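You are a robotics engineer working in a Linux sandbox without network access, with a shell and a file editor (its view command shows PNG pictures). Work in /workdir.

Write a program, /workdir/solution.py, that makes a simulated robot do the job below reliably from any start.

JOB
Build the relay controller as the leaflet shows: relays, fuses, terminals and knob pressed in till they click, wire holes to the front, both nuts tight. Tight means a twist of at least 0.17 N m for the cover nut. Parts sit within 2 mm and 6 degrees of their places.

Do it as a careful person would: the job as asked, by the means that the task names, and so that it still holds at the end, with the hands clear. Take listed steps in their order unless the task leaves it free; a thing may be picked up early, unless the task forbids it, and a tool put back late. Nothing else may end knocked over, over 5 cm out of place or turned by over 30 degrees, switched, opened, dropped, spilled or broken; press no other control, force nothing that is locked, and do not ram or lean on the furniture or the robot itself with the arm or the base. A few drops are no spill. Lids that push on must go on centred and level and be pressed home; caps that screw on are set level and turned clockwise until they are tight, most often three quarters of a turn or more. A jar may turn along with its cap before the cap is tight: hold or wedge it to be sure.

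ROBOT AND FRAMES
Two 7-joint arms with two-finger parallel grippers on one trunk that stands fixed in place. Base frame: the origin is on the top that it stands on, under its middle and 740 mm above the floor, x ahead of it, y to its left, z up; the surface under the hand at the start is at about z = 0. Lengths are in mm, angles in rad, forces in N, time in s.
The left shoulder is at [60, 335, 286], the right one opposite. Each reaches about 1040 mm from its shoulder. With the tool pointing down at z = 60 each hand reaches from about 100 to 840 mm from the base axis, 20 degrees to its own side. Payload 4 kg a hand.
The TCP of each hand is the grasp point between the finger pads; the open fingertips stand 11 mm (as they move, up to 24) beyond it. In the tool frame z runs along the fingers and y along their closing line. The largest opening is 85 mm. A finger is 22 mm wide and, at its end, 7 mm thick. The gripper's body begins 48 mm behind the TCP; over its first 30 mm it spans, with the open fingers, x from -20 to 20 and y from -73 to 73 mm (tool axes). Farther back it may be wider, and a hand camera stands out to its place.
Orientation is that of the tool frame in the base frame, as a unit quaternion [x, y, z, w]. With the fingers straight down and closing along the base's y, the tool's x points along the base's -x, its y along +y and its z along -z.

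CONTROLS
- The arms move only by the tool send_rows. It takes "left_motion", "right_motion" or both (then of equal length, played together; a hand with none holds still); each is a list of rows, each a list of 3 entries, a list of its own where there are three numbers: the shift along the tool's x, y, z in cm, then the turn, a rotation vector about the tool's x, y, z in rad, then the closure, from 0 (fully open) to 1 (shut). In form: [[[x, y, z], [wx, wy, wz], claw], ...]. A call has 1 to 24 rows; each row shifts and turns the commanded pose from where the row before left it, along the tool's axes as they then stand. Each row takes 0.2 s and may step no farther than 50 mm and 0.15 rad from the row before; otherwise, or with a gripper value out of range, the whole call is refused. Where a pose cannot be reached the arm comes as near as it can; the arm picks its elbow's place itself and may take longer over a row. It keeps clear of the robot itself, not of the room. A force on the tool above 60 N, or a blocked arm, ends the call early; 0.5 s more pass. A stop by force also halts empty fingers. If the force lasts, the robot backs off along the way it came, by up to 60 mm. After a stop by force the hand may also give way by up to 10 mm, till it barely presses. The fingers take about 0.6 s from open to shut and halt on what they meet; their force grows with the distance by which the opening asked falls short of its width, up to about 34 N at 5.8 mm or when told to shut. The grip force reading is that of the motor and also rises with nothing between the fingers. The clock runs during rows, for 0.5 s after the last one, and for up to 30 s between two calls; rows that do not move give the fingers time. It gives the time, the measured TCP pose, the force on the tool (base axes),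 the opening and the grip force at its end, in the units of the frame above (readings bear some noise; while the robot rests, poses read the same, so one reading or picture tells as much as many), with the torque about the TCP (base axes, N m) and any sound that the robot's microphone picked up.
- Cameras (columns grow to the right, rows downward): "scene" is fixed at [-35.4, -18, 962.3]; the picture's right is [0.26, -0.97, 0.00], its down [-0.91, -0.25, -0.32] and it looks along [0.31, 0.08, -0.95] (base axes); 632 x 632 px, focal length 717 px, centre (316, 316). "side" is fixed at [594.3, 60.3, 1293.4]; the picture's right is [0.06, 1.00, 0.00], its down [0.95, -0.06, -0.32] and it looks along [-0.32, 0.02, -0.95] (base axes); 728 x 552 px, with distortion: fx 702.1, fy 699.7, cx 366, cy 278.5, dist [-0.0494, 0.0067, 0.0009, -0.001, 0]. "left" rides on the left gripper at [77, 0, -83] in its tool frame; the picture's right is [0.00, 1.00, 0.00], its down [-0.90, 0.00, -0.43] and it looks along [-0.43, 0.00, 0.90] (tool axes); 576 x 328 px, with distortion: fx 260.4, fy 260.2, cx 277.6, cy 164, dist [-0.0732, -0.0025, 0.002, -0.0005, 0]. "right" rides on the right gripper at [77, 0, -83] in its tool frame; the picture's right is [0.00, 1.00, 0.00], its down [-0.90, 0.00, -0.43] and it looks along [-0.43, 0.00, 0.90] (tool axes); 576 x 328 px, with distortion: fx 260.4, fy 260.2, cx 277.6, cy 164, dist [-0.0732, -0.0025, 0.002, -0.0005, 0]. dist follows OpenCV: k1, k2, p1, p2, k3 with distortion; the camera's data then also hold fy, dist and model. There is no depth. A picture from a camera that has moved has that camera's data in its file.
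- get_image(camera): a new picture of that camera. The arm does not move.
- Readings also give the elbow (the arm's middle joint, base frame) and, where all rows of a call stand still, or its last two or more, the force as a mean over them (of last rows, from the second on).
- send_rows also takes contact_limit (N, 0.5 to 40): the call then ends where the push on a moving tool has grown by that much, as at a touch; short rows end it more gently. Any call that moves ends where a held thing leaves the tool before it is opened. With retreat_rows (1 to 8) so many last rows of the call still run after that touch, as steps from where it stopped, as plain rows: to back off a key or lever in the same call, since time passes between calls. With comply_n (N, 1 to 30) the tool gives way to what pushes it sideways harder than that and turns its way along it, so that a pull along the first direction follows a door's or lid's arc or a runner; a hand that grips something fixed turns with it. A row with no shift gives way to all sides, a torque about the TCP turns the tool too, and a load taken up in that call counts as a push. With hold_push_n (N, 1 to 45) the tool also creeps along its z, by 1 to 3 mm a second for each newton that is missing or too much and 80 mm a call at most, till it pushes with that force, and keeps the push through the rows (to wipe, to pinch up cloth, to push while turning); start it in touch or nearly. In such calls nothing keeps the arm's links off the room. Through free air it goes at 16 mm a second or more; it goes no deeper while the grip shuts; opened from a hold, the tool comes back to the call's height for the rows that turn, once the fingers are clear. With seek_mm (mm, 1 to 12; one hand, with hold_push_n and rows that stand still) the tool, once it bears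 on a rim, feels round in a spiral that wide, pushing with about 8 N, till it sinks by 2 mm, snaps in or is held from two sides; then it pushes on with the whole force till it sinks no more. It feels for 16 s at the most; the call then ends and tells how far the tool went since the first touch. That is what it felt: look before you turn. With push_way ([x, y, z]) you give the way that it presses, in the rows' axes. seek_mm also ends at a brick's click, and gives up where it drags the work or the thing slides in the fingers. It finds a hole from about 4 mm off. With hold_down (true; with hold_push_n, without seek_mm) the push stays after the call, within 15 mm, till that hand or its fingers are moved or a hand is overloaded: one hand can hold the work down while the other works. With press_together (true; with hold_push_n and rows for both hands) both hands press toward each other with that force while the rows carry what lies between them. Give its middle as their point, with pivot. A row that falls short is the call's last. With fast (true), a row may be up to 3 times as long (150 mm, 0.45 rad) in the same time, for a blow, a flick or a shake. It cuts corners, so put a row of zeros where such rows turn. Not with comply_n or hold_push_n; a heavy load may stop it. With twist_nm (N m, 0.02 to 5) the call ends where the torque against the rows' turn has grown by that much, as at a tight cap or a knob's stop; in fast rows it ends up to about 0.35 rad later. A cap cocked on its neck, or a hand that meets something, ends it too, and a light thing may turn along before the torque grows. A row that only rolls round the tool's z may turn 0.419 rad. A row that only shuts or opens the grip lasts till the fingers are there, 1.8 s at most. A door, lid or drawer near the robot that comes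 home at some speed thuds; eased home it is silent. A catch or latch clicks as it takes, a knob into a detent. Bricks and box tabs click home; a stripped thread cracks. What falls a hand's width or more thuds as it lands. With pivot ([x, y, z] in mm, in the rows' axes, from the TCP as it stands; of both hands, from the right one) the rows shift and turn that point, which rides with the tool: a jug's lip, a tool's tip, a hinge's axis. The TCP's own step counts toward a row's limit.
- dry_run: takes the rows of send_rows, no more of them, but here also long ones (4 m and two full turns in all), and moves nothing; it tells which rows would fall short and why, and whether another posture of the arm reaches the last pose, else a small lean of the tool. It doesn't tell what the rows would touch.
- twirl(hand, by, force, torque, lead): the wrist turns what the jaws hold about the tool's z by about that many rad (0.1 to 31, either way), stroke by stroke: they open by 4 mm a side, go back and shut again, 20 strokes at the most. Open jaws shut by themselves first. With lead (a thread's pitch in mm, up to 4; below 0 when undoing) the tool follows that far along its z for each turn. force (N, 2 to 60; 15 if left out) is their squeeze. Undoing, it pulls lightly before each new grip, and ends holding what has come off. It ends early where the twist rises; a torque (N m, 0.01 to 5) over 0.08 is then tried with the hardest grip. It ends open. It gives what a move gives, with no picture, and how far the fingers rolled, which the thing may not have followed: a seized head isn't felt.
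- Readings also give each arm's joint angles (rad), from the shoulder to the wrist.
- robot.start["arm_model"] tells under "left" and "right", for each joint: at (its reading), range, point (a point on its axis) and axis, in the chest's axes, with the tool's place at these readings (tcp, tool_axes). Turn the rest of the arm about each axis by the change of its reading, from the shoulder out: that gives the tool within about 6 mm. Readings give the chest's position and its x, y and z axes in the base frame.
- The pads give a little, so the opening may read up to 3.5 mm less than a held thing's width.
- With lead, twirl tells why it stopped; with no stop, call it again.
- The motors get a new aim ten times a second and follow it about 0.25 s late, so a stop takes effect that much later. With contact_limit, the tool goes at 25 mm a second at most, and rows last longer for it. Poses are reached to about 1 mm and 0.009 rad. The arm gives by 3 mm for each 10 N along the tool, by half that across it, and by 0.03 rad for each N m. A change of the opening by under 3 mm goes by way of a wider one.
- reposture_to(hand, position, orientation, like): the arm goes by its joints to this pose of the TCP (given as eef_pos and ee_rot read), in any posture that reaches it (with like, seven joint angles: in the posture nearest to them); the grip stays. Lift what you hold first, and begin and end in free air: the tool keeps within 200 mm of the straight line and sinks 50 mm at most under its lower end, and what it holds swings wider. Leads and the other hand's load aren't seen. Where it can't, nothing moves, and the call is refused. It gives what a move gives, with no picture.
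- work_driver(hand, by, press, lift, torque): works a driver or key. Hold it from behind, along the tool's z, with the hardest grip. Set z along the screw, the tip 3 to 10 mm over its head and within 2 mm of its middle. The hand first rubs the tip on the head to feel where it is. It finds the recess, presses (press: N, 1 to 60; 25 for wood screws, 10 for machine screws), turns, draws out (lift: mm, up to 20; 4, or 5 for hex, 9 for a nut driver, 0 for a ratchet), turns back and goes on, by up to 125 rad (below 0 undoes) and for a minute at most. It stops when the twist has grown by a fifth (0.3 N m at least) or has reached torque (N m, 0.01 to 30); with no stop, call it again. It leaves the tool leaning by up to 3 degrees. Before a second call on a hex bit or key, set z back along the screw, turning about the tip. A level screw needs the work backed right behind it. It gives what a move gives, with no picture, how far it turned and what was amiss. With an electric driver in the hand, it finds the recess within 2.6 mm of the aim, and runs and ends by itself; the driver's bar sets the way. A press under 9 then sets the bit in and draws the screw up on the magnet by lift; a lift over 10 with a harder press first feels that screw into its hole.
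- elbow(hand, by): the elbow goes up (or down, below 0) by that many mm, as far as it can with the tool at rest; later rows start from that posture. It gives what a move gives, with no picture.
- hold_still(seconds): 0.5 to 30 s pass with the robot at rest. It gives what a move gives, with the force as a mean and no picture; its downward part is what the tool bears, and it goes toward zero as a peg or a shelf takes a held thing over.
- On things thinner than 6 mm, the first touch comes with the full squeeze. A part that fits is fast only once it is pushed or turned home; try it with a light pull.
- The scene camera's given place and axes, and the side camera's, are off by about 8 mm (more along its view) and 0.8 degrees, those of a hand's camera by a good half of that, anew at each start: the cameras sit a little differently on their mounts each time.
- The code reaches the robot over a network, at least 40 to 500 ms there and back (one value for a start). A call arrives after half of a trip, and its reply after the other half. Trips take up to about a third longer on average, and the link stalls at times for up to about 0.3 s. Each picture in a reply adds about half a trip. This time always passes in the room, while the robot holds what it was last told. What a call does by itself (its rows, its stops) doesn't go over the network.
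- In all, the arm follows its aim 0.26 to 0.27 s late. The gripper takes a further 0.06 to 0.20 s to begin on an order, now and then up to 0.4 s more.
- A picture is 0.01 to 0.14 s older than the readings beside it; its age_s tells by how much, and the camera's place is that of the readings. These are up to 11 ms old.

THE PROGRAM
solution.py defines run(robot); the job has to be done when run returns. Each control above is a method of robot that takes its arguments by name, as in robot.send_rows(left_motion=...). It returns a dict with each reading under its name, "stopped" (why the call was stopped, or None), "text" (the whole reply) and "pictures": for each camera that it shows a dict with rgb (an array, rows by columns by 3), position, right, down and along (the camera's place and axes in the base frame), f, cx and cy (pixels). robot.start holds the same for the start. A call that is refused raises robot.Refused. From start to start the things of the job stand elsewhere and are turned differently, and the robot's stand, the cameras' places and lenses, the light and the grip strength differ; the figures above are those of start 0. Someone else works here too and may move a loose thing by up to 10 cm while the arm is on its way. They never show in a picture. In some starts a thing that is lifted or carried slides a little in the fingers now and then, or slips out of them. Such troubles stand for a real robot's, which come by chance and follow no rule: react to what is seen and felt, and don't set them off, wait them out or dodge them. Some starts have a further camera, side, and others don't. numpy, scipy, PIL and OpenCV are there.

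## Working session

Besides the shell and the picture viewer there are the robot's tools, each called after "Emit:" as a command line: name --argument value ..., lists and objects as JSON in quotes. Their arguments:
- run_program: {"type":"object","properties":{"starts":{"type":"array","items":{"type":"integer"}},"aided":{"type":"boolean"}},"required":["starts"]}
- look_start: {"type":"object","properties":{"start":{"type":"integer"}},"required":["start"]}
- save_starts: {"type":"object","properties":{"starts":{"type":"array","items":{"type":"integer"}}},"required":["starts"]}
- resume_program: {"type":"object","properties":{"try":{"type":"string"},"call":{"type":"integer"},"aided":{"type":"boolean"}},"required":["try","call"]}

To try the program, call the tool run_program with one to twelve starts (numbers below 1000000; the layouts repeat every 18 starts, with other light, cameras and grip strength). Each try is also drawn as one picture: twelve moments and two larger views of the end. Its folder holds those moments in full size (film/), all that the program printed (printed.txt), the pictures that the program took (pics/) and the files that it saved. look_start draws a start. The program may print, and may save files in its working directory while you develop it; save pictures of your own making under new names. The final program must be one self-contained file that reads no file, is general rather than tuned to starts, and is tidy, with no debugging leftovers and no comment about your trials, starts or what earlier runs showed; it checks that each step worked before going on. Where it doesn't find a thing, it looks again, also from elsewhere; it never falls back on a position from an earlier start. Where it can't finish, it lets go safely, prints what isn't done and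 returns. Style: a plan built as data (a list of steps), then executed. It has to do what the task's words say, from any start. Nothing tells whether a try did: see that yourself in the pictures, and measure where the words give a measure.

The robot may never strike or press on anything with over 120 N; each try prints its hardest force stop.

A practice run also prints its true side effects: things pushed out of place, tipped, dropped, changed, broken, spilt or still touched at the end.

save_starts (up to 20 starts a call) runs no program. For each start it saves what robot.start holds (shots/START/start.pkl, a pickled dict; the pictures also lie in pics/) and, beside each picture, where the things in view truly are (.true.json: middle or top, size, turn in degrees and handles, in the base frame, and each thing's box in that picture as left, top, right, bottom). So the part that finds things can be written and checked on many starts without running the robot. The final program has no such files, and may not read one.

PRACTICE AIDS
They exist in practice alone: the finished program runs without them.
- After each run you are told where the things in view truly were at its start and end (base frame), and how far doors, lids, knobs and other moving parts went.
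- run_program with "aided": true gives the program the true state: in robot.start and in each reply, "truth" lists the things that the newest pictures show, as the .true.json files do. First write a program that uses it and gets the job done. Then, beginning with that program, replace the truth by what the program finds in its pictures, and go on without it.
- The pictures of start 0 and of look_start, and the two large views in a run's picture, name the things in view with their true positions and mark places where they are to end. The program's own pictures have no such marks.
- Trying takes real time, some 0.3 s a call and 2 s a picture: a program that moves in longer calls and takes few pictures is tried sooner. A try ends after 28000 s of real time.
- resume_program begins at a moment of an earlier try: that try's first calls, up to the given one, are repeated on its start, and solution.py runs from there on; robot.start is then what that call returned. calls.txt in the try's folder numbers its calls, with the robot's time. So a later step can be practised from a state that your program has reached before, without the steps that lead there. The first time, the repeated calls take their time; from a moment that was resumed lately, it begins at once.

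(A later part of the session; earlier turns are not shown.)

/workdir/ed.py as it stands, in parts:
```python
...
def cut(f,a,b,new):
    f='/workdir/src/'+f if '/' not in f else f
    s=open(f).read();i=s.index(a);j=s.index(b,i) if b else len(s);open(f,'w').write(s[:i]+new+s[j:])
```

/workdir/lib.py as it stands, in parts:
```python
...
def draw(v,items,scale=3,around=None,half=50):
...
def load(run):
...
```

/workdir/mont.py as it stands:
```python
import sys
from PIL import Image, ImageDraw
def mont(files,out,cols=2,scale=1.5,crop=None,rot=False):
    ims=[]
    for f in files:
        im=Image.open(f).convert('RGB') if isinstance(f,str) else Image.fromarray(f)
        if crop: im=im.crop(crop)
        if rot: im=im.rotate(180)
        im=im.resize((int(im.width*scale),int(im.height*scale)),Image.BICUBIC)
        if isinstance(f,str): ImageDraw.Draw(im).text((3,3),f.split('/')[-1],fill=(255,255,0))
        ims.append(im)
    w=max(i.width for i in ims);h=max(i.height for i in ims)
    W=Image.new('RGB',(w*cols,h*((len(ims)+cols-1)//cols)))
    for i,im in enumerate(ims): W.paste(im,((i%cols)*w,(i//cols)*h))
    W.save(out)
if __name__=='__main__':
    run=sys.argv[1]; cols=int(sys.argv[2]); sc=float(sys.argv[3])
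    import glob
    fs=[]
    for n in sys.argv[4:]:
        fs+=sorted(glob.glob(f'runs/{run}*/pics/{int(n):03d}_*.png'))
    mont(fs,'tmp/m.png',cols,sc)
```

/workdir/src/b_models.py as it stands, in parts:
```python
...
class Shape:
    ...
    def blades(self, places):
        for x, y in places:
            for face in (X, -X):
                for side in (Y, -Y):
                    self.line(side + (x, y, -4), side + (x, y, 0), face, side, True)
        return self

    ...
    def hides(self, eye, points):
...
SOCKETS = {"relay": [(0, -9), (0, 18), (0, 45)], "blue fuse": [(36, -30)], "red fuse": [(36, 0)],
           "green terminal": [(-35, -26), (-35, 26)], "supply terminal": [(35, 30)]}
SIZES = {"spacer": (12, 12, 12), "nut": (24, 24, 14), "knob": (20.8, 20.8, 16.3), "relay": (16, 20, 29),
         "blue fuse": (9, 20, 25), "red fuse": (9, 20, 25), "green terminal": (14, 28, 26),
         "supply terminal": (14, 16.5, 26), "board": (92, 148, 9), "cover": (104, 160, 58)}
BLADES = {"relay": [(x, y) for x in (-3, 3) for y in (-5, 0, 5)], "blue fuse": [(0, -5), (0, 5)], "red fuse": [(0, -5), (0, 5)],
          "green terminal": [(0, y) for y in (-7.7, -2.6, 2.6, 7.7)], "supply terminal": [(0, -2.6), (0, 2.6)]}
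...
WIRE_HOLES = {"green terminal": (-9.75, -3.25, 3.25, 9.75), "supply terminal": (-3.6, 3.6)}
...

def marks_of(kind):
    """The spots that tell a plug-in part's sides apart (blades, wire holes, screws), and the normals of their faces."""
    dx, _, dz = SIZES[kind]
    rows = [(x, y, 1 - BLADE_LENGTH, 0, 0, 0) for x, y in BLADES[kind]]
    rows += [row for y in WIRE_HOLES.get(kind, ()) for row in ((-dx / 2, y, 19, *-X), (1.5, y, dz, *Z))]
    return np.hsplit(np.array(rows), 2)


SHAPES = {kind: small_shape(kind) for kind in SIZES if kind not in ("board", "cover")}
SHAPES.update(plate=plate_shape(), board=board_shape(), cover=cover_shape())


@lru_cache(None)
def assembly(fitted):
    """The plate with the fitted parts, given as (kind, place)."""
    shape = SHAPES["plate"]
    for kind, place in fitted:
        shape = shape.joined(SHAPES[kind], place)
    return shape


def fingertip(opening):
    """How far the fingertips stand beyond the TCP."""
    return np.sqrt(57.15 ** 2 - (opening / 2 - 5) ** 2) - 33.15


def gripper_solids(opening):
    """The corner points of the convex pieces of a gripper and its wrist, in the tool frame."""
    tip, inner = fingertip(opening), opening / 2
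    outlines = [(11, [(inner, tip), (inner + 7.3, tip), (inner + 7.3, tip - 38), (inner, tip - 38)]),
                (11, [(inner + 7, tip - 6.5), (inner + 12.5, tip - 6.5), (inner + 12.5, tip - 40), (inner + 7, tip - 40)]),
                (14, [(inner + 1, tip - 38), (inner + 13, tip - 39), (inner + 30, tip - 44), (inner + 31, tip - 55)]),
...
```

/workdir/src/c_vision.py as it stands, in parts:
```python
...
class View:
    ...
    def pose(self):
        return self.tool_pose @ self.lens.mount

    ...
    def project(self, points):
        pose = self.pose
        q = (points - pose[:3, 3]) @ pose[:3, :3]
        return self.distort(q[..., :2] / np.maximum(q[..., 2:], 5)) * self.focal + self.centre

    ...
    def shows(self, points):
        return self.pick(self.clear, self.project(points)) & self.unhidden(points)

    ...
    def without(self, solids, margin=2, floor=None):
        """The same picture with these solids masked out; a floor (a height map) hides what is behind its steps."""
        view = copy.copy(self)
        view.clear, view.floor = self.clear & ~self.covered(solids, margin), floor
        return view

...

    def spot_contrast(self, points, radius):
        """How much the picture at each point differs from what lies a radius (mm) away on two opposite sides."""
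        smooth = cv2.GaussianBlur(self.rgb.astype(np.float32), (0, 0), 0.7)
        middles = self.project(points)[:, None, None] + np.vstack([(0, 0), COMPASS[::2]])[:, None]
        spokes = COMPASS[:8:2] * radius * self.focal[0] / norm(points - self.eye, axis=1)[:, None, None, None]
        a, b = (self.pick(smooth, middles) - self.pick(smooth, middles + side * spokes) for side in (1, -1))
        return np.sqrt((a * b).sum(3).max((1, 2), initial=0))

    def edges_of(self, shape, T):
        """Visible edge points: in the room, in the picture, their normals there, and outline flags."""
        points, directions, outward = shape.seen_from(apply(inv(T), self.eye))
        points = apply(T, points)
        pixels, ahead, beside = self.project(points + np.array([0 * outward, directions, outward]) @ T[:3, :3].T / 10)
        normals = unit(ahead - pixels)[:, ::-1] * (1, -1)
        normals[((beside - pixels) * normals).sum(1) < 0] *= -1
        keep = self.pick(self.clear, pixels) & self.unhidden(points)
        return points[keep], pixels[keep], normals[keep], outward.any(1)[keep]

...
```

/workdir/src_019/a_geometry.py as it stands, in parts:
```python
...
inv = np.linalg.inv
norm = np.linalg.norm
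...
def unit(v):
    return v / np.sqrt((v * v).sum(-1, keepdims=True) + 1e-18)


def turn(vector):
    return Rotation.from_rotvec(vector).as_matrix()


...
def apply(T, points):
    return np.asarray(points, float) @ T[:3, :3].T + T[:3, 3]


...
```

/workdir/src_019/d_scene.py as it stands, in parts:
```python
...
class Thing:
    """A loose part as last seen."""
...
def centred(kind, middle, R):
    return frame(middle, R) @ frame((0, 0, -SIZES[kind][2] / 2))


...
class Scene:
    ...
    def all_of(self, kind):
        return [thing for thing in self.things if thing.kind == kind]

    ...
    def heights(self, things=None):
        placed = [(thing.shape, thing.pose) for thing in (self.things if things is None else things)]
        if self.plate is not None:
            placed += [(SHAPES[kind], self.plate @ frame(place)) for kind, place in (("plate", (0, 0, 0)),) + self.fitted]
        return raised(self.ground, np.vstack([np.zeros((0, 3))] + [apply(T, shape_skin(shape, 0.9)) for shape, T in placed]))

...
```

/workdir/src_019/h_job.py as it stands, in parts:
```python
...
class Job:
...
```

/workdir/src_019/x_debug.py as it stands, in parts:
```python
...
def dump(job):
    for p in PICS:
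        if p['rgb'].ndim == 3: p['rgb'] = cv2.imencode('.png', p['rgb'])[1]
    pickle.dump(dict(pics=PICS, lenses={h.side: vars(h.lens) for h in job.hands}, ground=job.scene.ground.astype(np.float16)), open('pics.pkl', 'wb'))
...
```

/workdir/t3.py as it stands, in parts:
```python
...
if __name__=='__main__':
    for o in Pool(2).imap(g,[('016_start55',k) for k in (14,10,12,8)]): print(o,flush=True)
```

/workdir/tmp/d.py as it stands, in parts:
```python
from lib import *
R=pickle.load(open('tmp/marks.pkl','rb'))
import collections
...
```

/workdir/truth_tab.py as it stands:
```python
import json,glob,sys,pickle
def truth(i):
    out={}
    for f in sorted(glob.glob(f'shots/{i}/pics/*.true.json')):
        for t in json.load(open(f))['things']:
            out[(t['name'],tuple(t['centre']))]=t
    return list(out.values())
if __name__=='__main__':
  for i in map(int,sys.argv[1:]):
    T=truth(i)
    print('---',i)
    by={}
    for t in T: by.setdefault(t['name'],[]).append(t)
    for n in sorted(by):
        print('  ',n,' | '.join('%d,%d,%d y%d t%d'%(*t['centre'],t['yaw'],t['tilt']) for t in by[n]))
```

```bash
cd /workdir && awk '/===== 10 /,/===== 12 /' runs/016_start55/log.txt | grep -E 'truth|found|carry|seen green|load|TROUBLE|=====|left the tool|search' | cut -c1-200 | head; grep calibrated runs/016_start55/log.txt; grep -h 'found green' runs/01[69]*/log.txt | awk '{print $4, $(NF>12?13:12)}' | sort | uniq -c | head -0; cat > tmp/a.py <<'E'
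from lib import *
def c(v,p,mm=26,items=[]):
    h=int(mm*260/norm(v.eye-p));im=draw(v,items,4,p,h);im=cv2.resize(im,(300,300),interpolation=cv2.INTER_AREA);cv2.putText(im,str(v.n),(3,14),0,.5,(255,255,0));return im
R=pickle.load(open('tmp/marks.pkl','rb'));ims=[];seen={}
for run,k,pics,T,sc,E in R:
    if run=='016_start55' and k=='green terminal' or (run in('019_start78','019_start83') and seen.setdefault((run,k),pics) is pics):
        V=load(run);ims+=[c(V[i],Thing(k,T).middle) for i in pics]
mont(ims,'tmp/m.png',6,1)
E
python3 tmp/a.py
```

```text
===== 10 green terminal (-35, -26, 19.4)
carry True left 0.47 (-0.0 -0.0 41.0 | yaw 90.0 tilt 0.0) w14 c0.00 at (288.5 -84.2 55.0 | yaw 89.5 tilt 0.0) to (294.8 42.6 76.2 | yaw 89.8 tilt 0.0)
found green terminal 0.55 (289.99 -100.02 28.00 | yaw 180.0 tilt 90.0) moved [ 1.45 -2.82  1.  ]
carry False right 5.71 (0.0 25.4 28.9 | yaw 90.0 tilt 58.0) w14 c1.50 at (290.0 -71.1 53.4 | yaw -90.0 tilt 32.0) to (332.9 -349.8 39.4 | yaw 120.0 tilt 32.0)
found green terminal 0.66 (290.38 -85.18 14.00 | yaw -0.9 tilt 0.0) moved [ 0.38  1.85 -1.  ]
carry True left 0.49 (-0.0 -0.0 41.0 | yaw 90.0 tilt 0.0) w14 c0.00 at (290.4 -85.2 55.0 | yaw 89.1 tilt 0.0) to (294.8 42.6 76.2 | yaw 89.8 tilt 0.0)
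found green terminal 0.55 (290.49 -85.75 14.00 | yaw -1.1 tilt 0.0) moved [ 0.11 -0.58  0.  ]
carry True left 0.49 (-0.0 -0.0 41.0 | yaw 90.0 tilt 0.0) w14 c0.00 at (290.5 -85.8 55.0 | yaw 88.9 tilt 0.0) to (294.8 42.6 76.2 | yaw 89.8 tilt 0.0)
load green terminal [0.59 0.42 0.49 0.46] slide [-1.86  0.1   2.74] across 0.11 along 3.31 turn [ 0.39 -0.68 -0.43]
===== 11 green terminal (-35, 26, 19.4)
calibrated right 6 (329.92 70.19 15.80 | yaw -0.6 tilt 0.0) 0.904270355240111 [-3.19  2.48 -2.35] [0.2  0.25 0.61] [ 0.89 -0.4   0.03]
calibrated left 6 (329.70 69.22 15.80 | yaw -0.0 tilt 0.0) 0.8190624699860477 [ -0.33  -1.83 -10.97] [0.1  0.18 0.46] [-0.48 -0.67  2.58]
```

View /workdir/tmp/m.png

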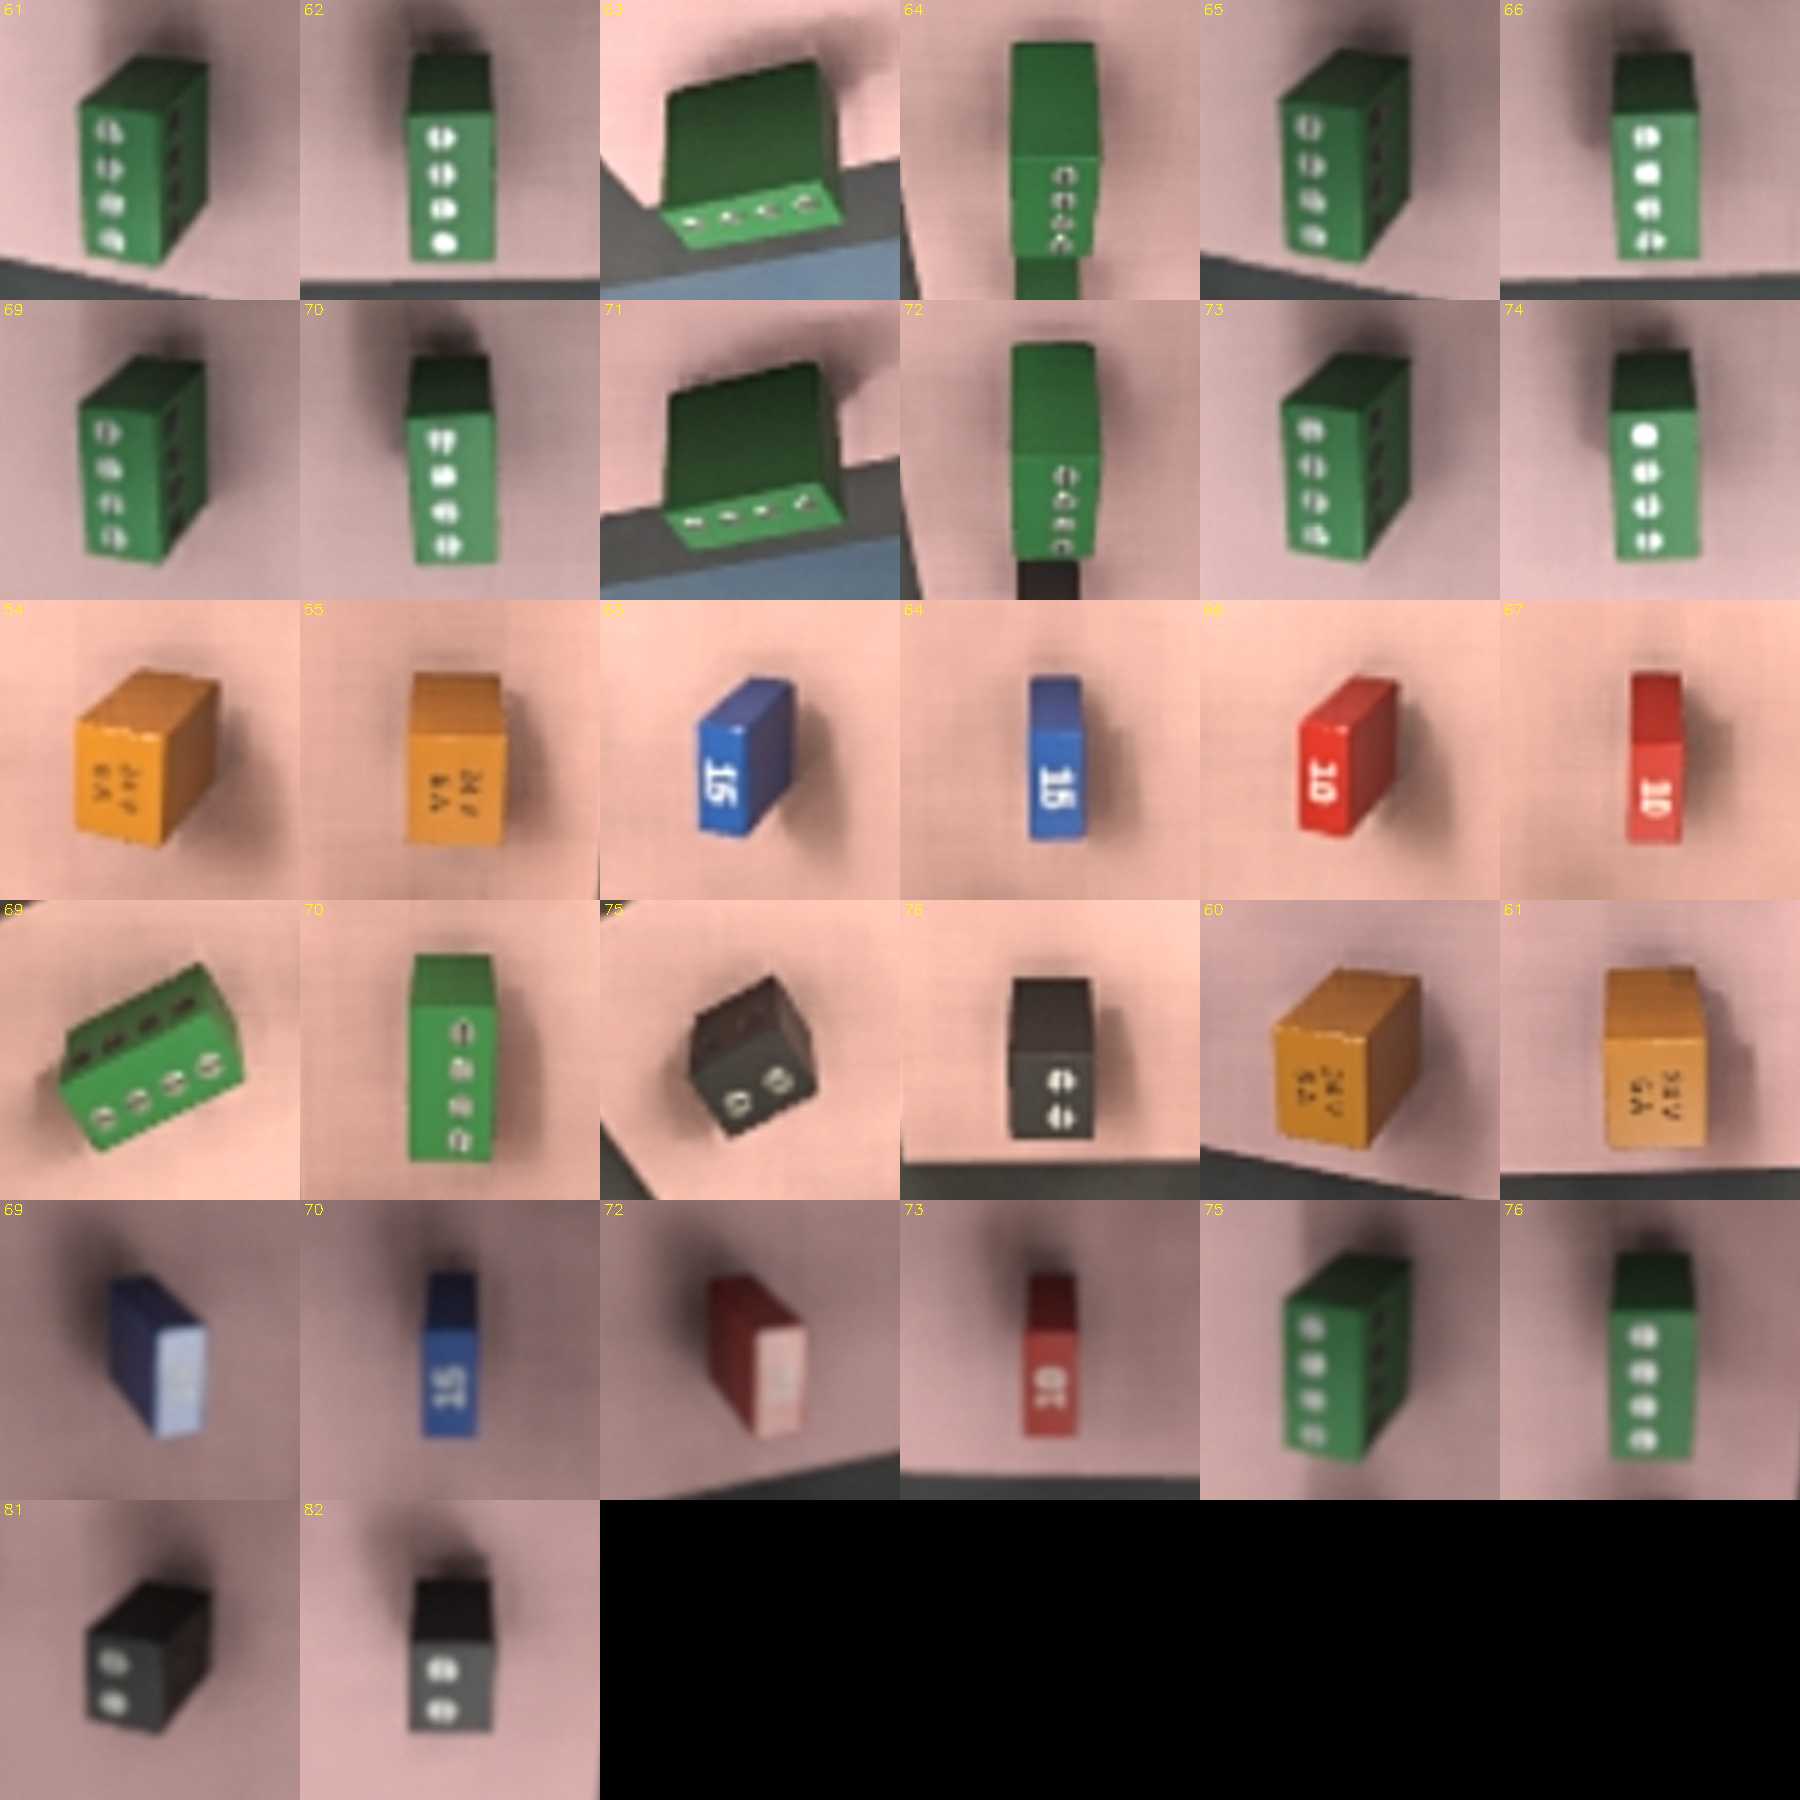

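```bash
cd /workdir && python3 - <<'E'
from ed import *
cut('b_models.py','''def marks_of(kind):''','''

SHAPES = {''','''@lru_cache(None)
def patterns_of(kind):
    """What tells a plug-in part's sides apart: its screws or lettering, its wire holes and its blades.
    Each pattern is a grid of points, which of them lie on a mark, and the directions from which it shows."""
    dx, dy, dz = SIZES[kind]
    across, along = (np.arange(1.25 - size / 2, size / 2 - 1, 0.5) for size in (dx, dy))

    def pattern(xs, zs, marks, half_size, normals):
        points = np.stack(np.meshgrid(xs, along, zs), -1).reshape(-1, 3)
        return points, (abs(points[:, None] - marks) < half_size).all(2).any(1), np.array(normals)

    holes = WIRE_HOLES.get(kind)
    patterns = [pattern([row], [-4, -3, -2], [(x, y, -3) for x, y in BLADES[kind]], 1.4, [X, -X])
                for row in {x for x, _ in BLADES[kind]}]
    if not holes:
        return patterns + [pattern(across, [dz], [(0, 0, dz)], (dx / 4, 4.5, 1), [Z])]
    return patterns + [pattern(across, [dz], [(1.5, y, dz) for y in holes], 1.9, [Z]),
                       pattern([-dx / 2], np.arange(12, dz - 1), [(-dx / 2, y, 19) for y in holes], (1, 1.9, 2.4), [-X])]
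''')
cut('c_vision.py','''    def spot_contrast(''','''    def edges_of(self, shape, T):''','''    def likeness(self, points, marked):
        """How well the marked ones of these points stand out from the rest in the picture, from -1 to 1."""
        colours = cv2.remap(self.rgb, self.project(points)[None].astype(np.float32), None, cv2.INTER_LINEAR)[0]
        odd = norm(colours - np.median(colours[~marked], 0), axis=1)
        spread = np.cov(odd, marked)
        return spread[0, 1] / np.sqrt((spread[0, 0] + 9) * spread[1, 1])

''')
E
cat > tmp/c2.py <<'E'
from lib import *
from multiprocessing import Pool
FL=[np.eye(3),turn(np.pi*Z),turn(np.pi*X),turn(np.pi*Y)]
def ev(v,kind,T):
    eye=apply(inv(T),v.eye);out=[]
    for j,(P,M,N) in enumerate(patterns_of(kind)):
        facing=(N@unit(eye-P.mean(0))).max()
        ok=~SHAPES[kind].hides(eye,P+0.1*N.sum(0))&v.shows(apply(T,P))
        if facing>0.2 and (ok&M).sum()>0.4*M.sum() and (ok&~M).sum()>10:
            out.append(('B' if len(N)==2 else 'T' if N[0,2] else 'H',facing,ok.mean(),max(v.likeness(apply(T,P[ok]+d),M[ok]) for d in (0*Y,0.6*Y,-0.6*Y))))
    return out
def f(run):
    V=load(run);res=[]
    for r,k,pics,T0,sc,_ in R:
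        if r!=run: continue
        job=Job(FakeRobot);S=job.scene;p=V[pics[-1]].p
        S.ground=V.ground;S.plate=p['plate'];S.fitted=p['fitted'];S.things=[Thing(a,T) for a,T in p['things']]
        t=Thing(k,T0);th=min(S.all_of(k),key=lambda o:norm(t.middle-o.middle))
        S.things.remove(th);floor=S.heights();views=[V[i].without([],0,floor) for i in pics]
        Ts=[centred(k,t.middle,t.pose[:3,:3]@Q@F) for Q in [np.eye(3),turn(np.pi/2*X)][:1+(k=='green terminal')] for F in (FL if k in WIRE_HOLES else FL[::2])]
        res.append((run,k,pics,Ts,sc,[[ev(v,k,T) for v in views] for T in Ts]))
        for i in pics: V.pop(i)
    return res
R=pickle.load(open('tmp/marks.pkl','rb'))
if __name__=='__main__':
    Q=sum(Pool(2).map(f,sorted({r[0] for r in R}),1),[])
    pickle.dump(Q,open('tmp/marks2.pkl','wb'));print(len(Q))
E
time python3 tmp/c2.py; cat > tmp/d.py <<'E'
from lib import *
R=pickle.load(open('tmp/marks2.pkl','rb'))
import collections
st=collections.defaultdict(list);mg=collections.defaultdict(list)
def tot(E): return sum(min(1,2*f)*s*(c-0.3) for e in E for t,f,s,c in e)
for run,k,pics,Ts,sc,E in R:
    T=Ts[0];s=np.array([tot(e) for e in E])
    if T[2,2]>0.9 and T[2,3]>12 and not (run=='019_start73' and pics[0]>62):
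        mg[k].append(s[0]-s[1:].max())
        for h in range(len(E)):
            for e in E[h]:
                for t,f,_,c in e: st[k,h,t].append(c)
    else:
        h=s.argmax();print(run,k,pics,s,'-> z',Ts[h][:3,2].round(1),'x',Ts[h][:3,0].round(1),'margin %.2f'%(s[h]-np.sort(s)[-2]))
for key in sorted(st): print(key,len(st[key]),np.percentile(st[key],[0,10,50,90,100]))
for k in mg: print(k,np.percentile(mg[k],[0,10,50,90,100]))
E
python3 tmp/d.py
```

```text
171
016_start55 green terminal [61, 62] [-0.24 -0.41 -0.61 -0.77  0.11 -0.2  -0.57  0.92] -> z [-0. -0.  1.] x [ 1. -0.  0.] margin 0.81
016_start55 green terminal [69, 70] [-0.25 -0.45 -0.58 -0.81  0.02 -0.3  -0.57  0.88] -> z [-0. -0.  1.] x [ 1. -0.  0.] margin 0.87
016_start58 green terminal [149, 150] [ 1.87  0.69 -0.96 -0.48 -1.68 -0.75 -1.74 -0.9 ] -> z [-1.  -0.1  0. ] x [-0. -0. -1.] margin 1.18
016_start58 green terminal [151, 152] [ 1.5   0.35 -1.81 -0.88 -1.73 -0.77 -1.3  -0.58] -> z [-1. -0.  0.] x [-0. -0. -1.] margin 1.15
016_start58 green terminal [154, 155] [ 1.38 -0.01 -1.72 -1.04 -1.41 -0.55 -1.6  -0.67] -> z [ 0.5 -0.9  0. ] x [ 0. -0. -1.] margin 1.39
016_start58 green terminal [165, 166] [ 1.7   0.52 -1.01 -0.6  -1.61 -0.8  -1.46 -0.62] -> z [ 0.5 -0.9  0. ] x [ 0. -0. -1.] margin 1.19
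016_start58 green terminal [167, 168] [ 2.15  0.91 -1.63 -0.8  -1.3  -0.48 -1.72 -0.88] -> z [ 0.5 -0.9  0. ] x [ 0. -0. -1.] margin 1.23
016_start58 green terminal [194, 195] [ 1.42  0.23 -0.98 -0.62 -1.63 -0.83 -1.5  -0.63] -> z [ 0.5 -0.9  0. ] x [ 0. -0. -1.] margin 1.19
016_start58 green terminal [196, 197] [ 0.7  -0.68 -0.96 -0.6  -0.96 -0.5  -1.09 -0.59] -> z [ 0.5 -0.9  0. ] x [ 0. -0. -1.] margin 1.20
016_start59 blue fuse [63, 64] [ 0.37 -0.58] -> z [ 0.2 -1.   0. ] x [ 0. -0. -1.] margin 0.95
016_start59 blue fuse [75, 76] [-1.03 -0.01] -> z [ 0.2 -1.  -0. ] x [-0.  0. -1.] margin 1.02
016_start59 blue fuse [102, 103] [ 1.19 -0.88] -> z [-0.5  0.9  0. ] x [-0.  0. -1.] margin 2.07
019_start73 relay [63, 64, 65] [-0.09 -2.28] -> z [0. 0. 1.] x [ 1. -0.  0.] margin 2.19
019_start73 relay [67, 68, 69] [ 1.07 -2.48] -> z [ 0.5 -0.9  0. ] x [ 0. -0. -1.] margin 3.56
019_start73 relay [71, 72, 73] [-0.5  -0.32] -> z [ 0. -0. -1.] x [1.  0.3 0. ] margin 0.18
019_start73 relay [74, 75] [-0.35 -0.71] -> z [0. 0. 1.] x [1.  0.3 0. ] margin 0.35
019_start73 relay [90] [-0.31  0.  ] -> z [ 0. -0. -1.] x [1.  0.3 0. ] margin 0.31
019_start73 relay [115, 116] [-0.47 -0.59] -> z [0. 0. 1.] x [1.  0.3 0. ] margin 0.12
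019_start73 relay [131, 132] [-0.42 -0.77] -> z [0. 0. 1.] x [1.  0.3 0. ] margin 0.34
019_start73 relay [157] [-0.06  0.  ] -> z [ 0. -0. -1.] x [1.  0.3 0. ] margin 0.06
019_start73 relay [172, 173] [-0.3  -0.68] -> z [0. 0. 1.] x [1.  0.3 0. ] margin 0.38
019_start73 relay [198, 199] [-0.52 -0.01] -> z [ 0. -0. -1.] x [0.9 0.4 0. ] margin 0.52
019_start73 relay [214] [-0.15  0.  ] -> z [ 0. -0. -1.] x [0.9 0.3 0. ] margin 0.15
019_start77 blue fuse [134, 135, 136] [ 1.2  -0.37] -> z [ 0.2 -1.   0. ] x [ 0. -0. -1.] margin 1.56
019_start77 blue fuse [138, 139, 140] [ 1.4  -1.17] -> z [ 0.5 -0.9  0. ] x [ 0. -0. -1.] margin 2.57
019_start77 blue fuse [151, 152, 153] [ 0.61 -1.1 ] -> z [0.4 0.9 0. ] x [ 0.  0. -1.] margin 1.71
019_start77 blue fuse [155, 156, 157] [ 1.64 -1.21] -> z [ 0.5 -0.9  0. ] x [ 0. -0. -1.] margin 2.85
019_start77 green terminal [177, 178, 179] [-0.03 -1.18 -1.01 -1.47 -0.66 -1.75 -0.67 -1.61] -> z [ 0.3 -0.9  0. ] x [-0.  0.  1.] margin 0.63
019_start77 green terminal [181, 182, 183] [ 0.72  0.18 -0.52 -0.73 -0.61 -0.57 -0.76 -0.65] -> z [-0. -0. -1.] x [ 1.  0. -0.] margin 0.54
019_start77 green terminal [185, 186] [-0.13 -0.09 -0.11 -0.3  -0.5  -0.81 -0.72 -1.  ] -> z [-1.  0.  0.] x [0. 1. 0.] margin 0.02
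019_start77 green terminal [187, 188] [-0.21 -0.49 -0.31  0.15 -0.73 -1.09 -0.46 -0.75] -> z [-1. -0. -0.] x [-0.  1. -0.] margin 0.36
019_start77 green terminal [189, 190, 191] [ 0.04 -0.11 -0.24 -0.78 -1.05 -1.67 -1.18 -1.81] -> z [-1.  0.  0.] x [-0. -1.  0.] margin 0.15
019_start77 green terminal [192, 193] [-0.19 -0.44 -0.37  0.06 -0.74 -1.08 -0.46 -0.75] -> z [-1. -0. -0.] x [-0.  1. -0.] margin 0.24
019_start77 green terminal [194, 195, 196] [ 0.09 -0.08 -0.21 -0.8  -1.02 -1.63 -1.17 -1.81] -> z [-1.  0.  0.] x [-0. -1.  0.] margin 0.17
019_start77 green terminal [197, 198] [-0.24 -0.46 -0.35  0.03 -0.78 -1.11 -0.46 -0.75] -> z [-1. -0. -0.] x [-0.  1. -0.] margin 0.27
019_start77 green terminal [219, 220, 221] [-0.21 -0.36 -0.29 -0.26 -1.3  -1.38 -1.2  -1.17] -> z [-1.  0.  0.] x [0. 1. 0.] margin 0.05
019_start77 green terminal [223] [ 0.    0.    0.    0.   -0.41 -0.35  0.    0.  ] -> z [-0.3 -1.   0. ] x [-1.   0.3  0. ] margin 0.00
019_start77 green terminal [224, 225, 226] [-0.28 -0.77 -0.24 -0.36 -0.94 -1.46 -0.93 -1.46] -> z [-0.3 -1.  -0. ] x [ 1.  -0.3  0. ] margin 0.04
019_start77 green terminal [227] [ 0.    0.    0.    0.   -0.37 -0.38  0.    0.  ] -> z [-0.3 -1.   0. ] x [-1.   0.3  0. ] margin 0.00
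019_start77 green terminal [228, 229, 230] [-0.3  -0.78 -0.36 -0.46 -0.91 -1.48 -0.95 -1.5 ] -> z [0.3 1.  0. ] x [ 1.  -0.3  0. ] margin 0.06
019_start77 green terminal [231] [ 0.    0.    0.    0.    0.    0.   -0.35 -0.36] -> z [-0.3 -1.   0. ] x [ 1.  -0.3  0. ] margin 0.00
019_start77 green terminal [232, 233, 234] [-0.17 -0.72 -0.66 -0.58 -1.32 -1.23 -1.32 -1.31] -> z [0.2 1.  0. ] x [ 1.  -0.2  0. ] margin 0.41
019_start77 green terminal [245, 246, 247] [-0.16 -0.77 -0.56 -0.46 -1.26 -1.21 -1.37 -1.33] -> z [0.3 1.  0. ] x [ 1.  -0.3  0. ] margin 0.30
019_start77 green terminal [248] [ 0.    0.    0.    0.   -0.36 -0.34  0.    0.  ] -> z [-0.3 -1.   0. ] x [-1.   0.3  0. ] margin 0.00
('blue fuse', 0, 'T') 30 [-0.23  0.03  0.65  0.71  0.75]
('blue fuse', 1, 'B') 15 [-0.31 -0.17 -0.04  0.33  0.39]
('green terminal', 0, 'H') 27 [0.05 0.09 0.42 0.77 0.83]
('green terminal', 0, 'T') 62 [0.68 0.76 0.84 0.89 0.9 ]
('green terminal', 1, 'H') 4 [-0.16 -0.16 -0.16 -0.14 -0.14]
('green terminal', 1, 'T') 62 [-0.1  -0.04  0.1   0.2   0.27]
('green terminal', 2, 'B') 31 [-0.23 -0.08  0.28  0.45  0.53]
('green terminal', 2, 'H') 27 [-0.22 -0.19 -0.15 -0.12 -0.11]
('green terminal', 3, 'B') 31 [-0.23 -0.08  0.28  0.45  0.53]
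('green terminal', 3, 'H') 4 [-0.16 -0.15 -0.11 -0.07 -0.07]
('green terminal', 4, 'B') 6 [-0.03  0.01  0.05  0.09  0.09]
('green terminal', 4, 'H') 27 [-0.12 -0.1  -0.07 -0.03  0.02]
('green terminal', 4, 'T') 45 [-0.09 -0.06 -0.03 -0.01 -0.  ]
('green terminal', 5, 'B') 6 [-0.03  0.01  0.05  0.09  0.09]
('green terminal', 5, 'H') 4 [-0.11 -0.11 -0.09 -0.06 -0.05]
('green terminal', 5, 'T') 45 [-0.1  -0.05 -0.02  0.01  0.03]
('green terminal', 6, 'B') 26 [-0.16 -0.1  -0.08 -0.01  0.16]
('green terminal', 6, 'H') 27 [-0.12 -0.11 -0.07 -0.04 -0.03]
('green terminal', 6, 'T') 11 [-0.12 -0.1  -0.06 -0.    0.03]
('green terminal', 7, 'B') 26 [-0.16 -0.1  -0.08 -0.01  0.16]
('green terminal', 7, 'H') 4 [-0.12 -0.11 -0.08 -0.07 -0.06]
('green terminal', 7, 'T') 11 [-0.09 -0.09 -0.06 -0.05 -0.03]
('red fuse', 0, 'T') 30 [-0.2   0.04  0.73  0.78  0.8 ]
('red fuse', 1, 'B') 15 [-0.22 -0.13  0.02  0.28  0.4 ]
('relay', 0, 'T') 102 [0.12 0.39 0.56 0.61 0.66]
('relay', 1, 'B') 102 [-0.35 -0.33 -0.29 -0.18 -0.03]
('supply terminal', 0, 'H') 13 [-0.16 -0.1   0.07  0.18  0.24]
('supply terminal', 0, 'T') 30 [0.77 0.84 0.87 0.89 0.9 ]
('supply terminal', 1, 'H') 2 [-0.07 -0.07 -0.06 -0.04 -0.04]
('supply terminal', 1, 'T') 30 [-0.1   0.02  0.11  0.18  0.23]
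('supply terminal', 2, 'B') 15 [-0.09  0.16  0.36  0.48  0.58]
('supply terminal', 2, 'H') 13 [-0.25 -0.23 -0.19 -0.12 -0.11]
('supply terminal', 3, 'B') 15 [-0.09  0.16  0.36  0.48  0.58]
('supply terminal', 3, 'H') 2 [-0.08 -0.08 -0.05 -0.03 -0.02]
relay [0.72 1.06 1.3  1.46 1.56]
blue fuse [0.17 0.4  0.7  0.86 0.89]
red fuse [0.22 0.32 0.93 1.06 1.26]
green terminal [0.71 0.88 1.19 1.61 1.72]
supply terminal [0.64 0.74 0.94 1.26 1.47]
real	0m10.644s
user	0m17.430s
sys	0m2.339s
```

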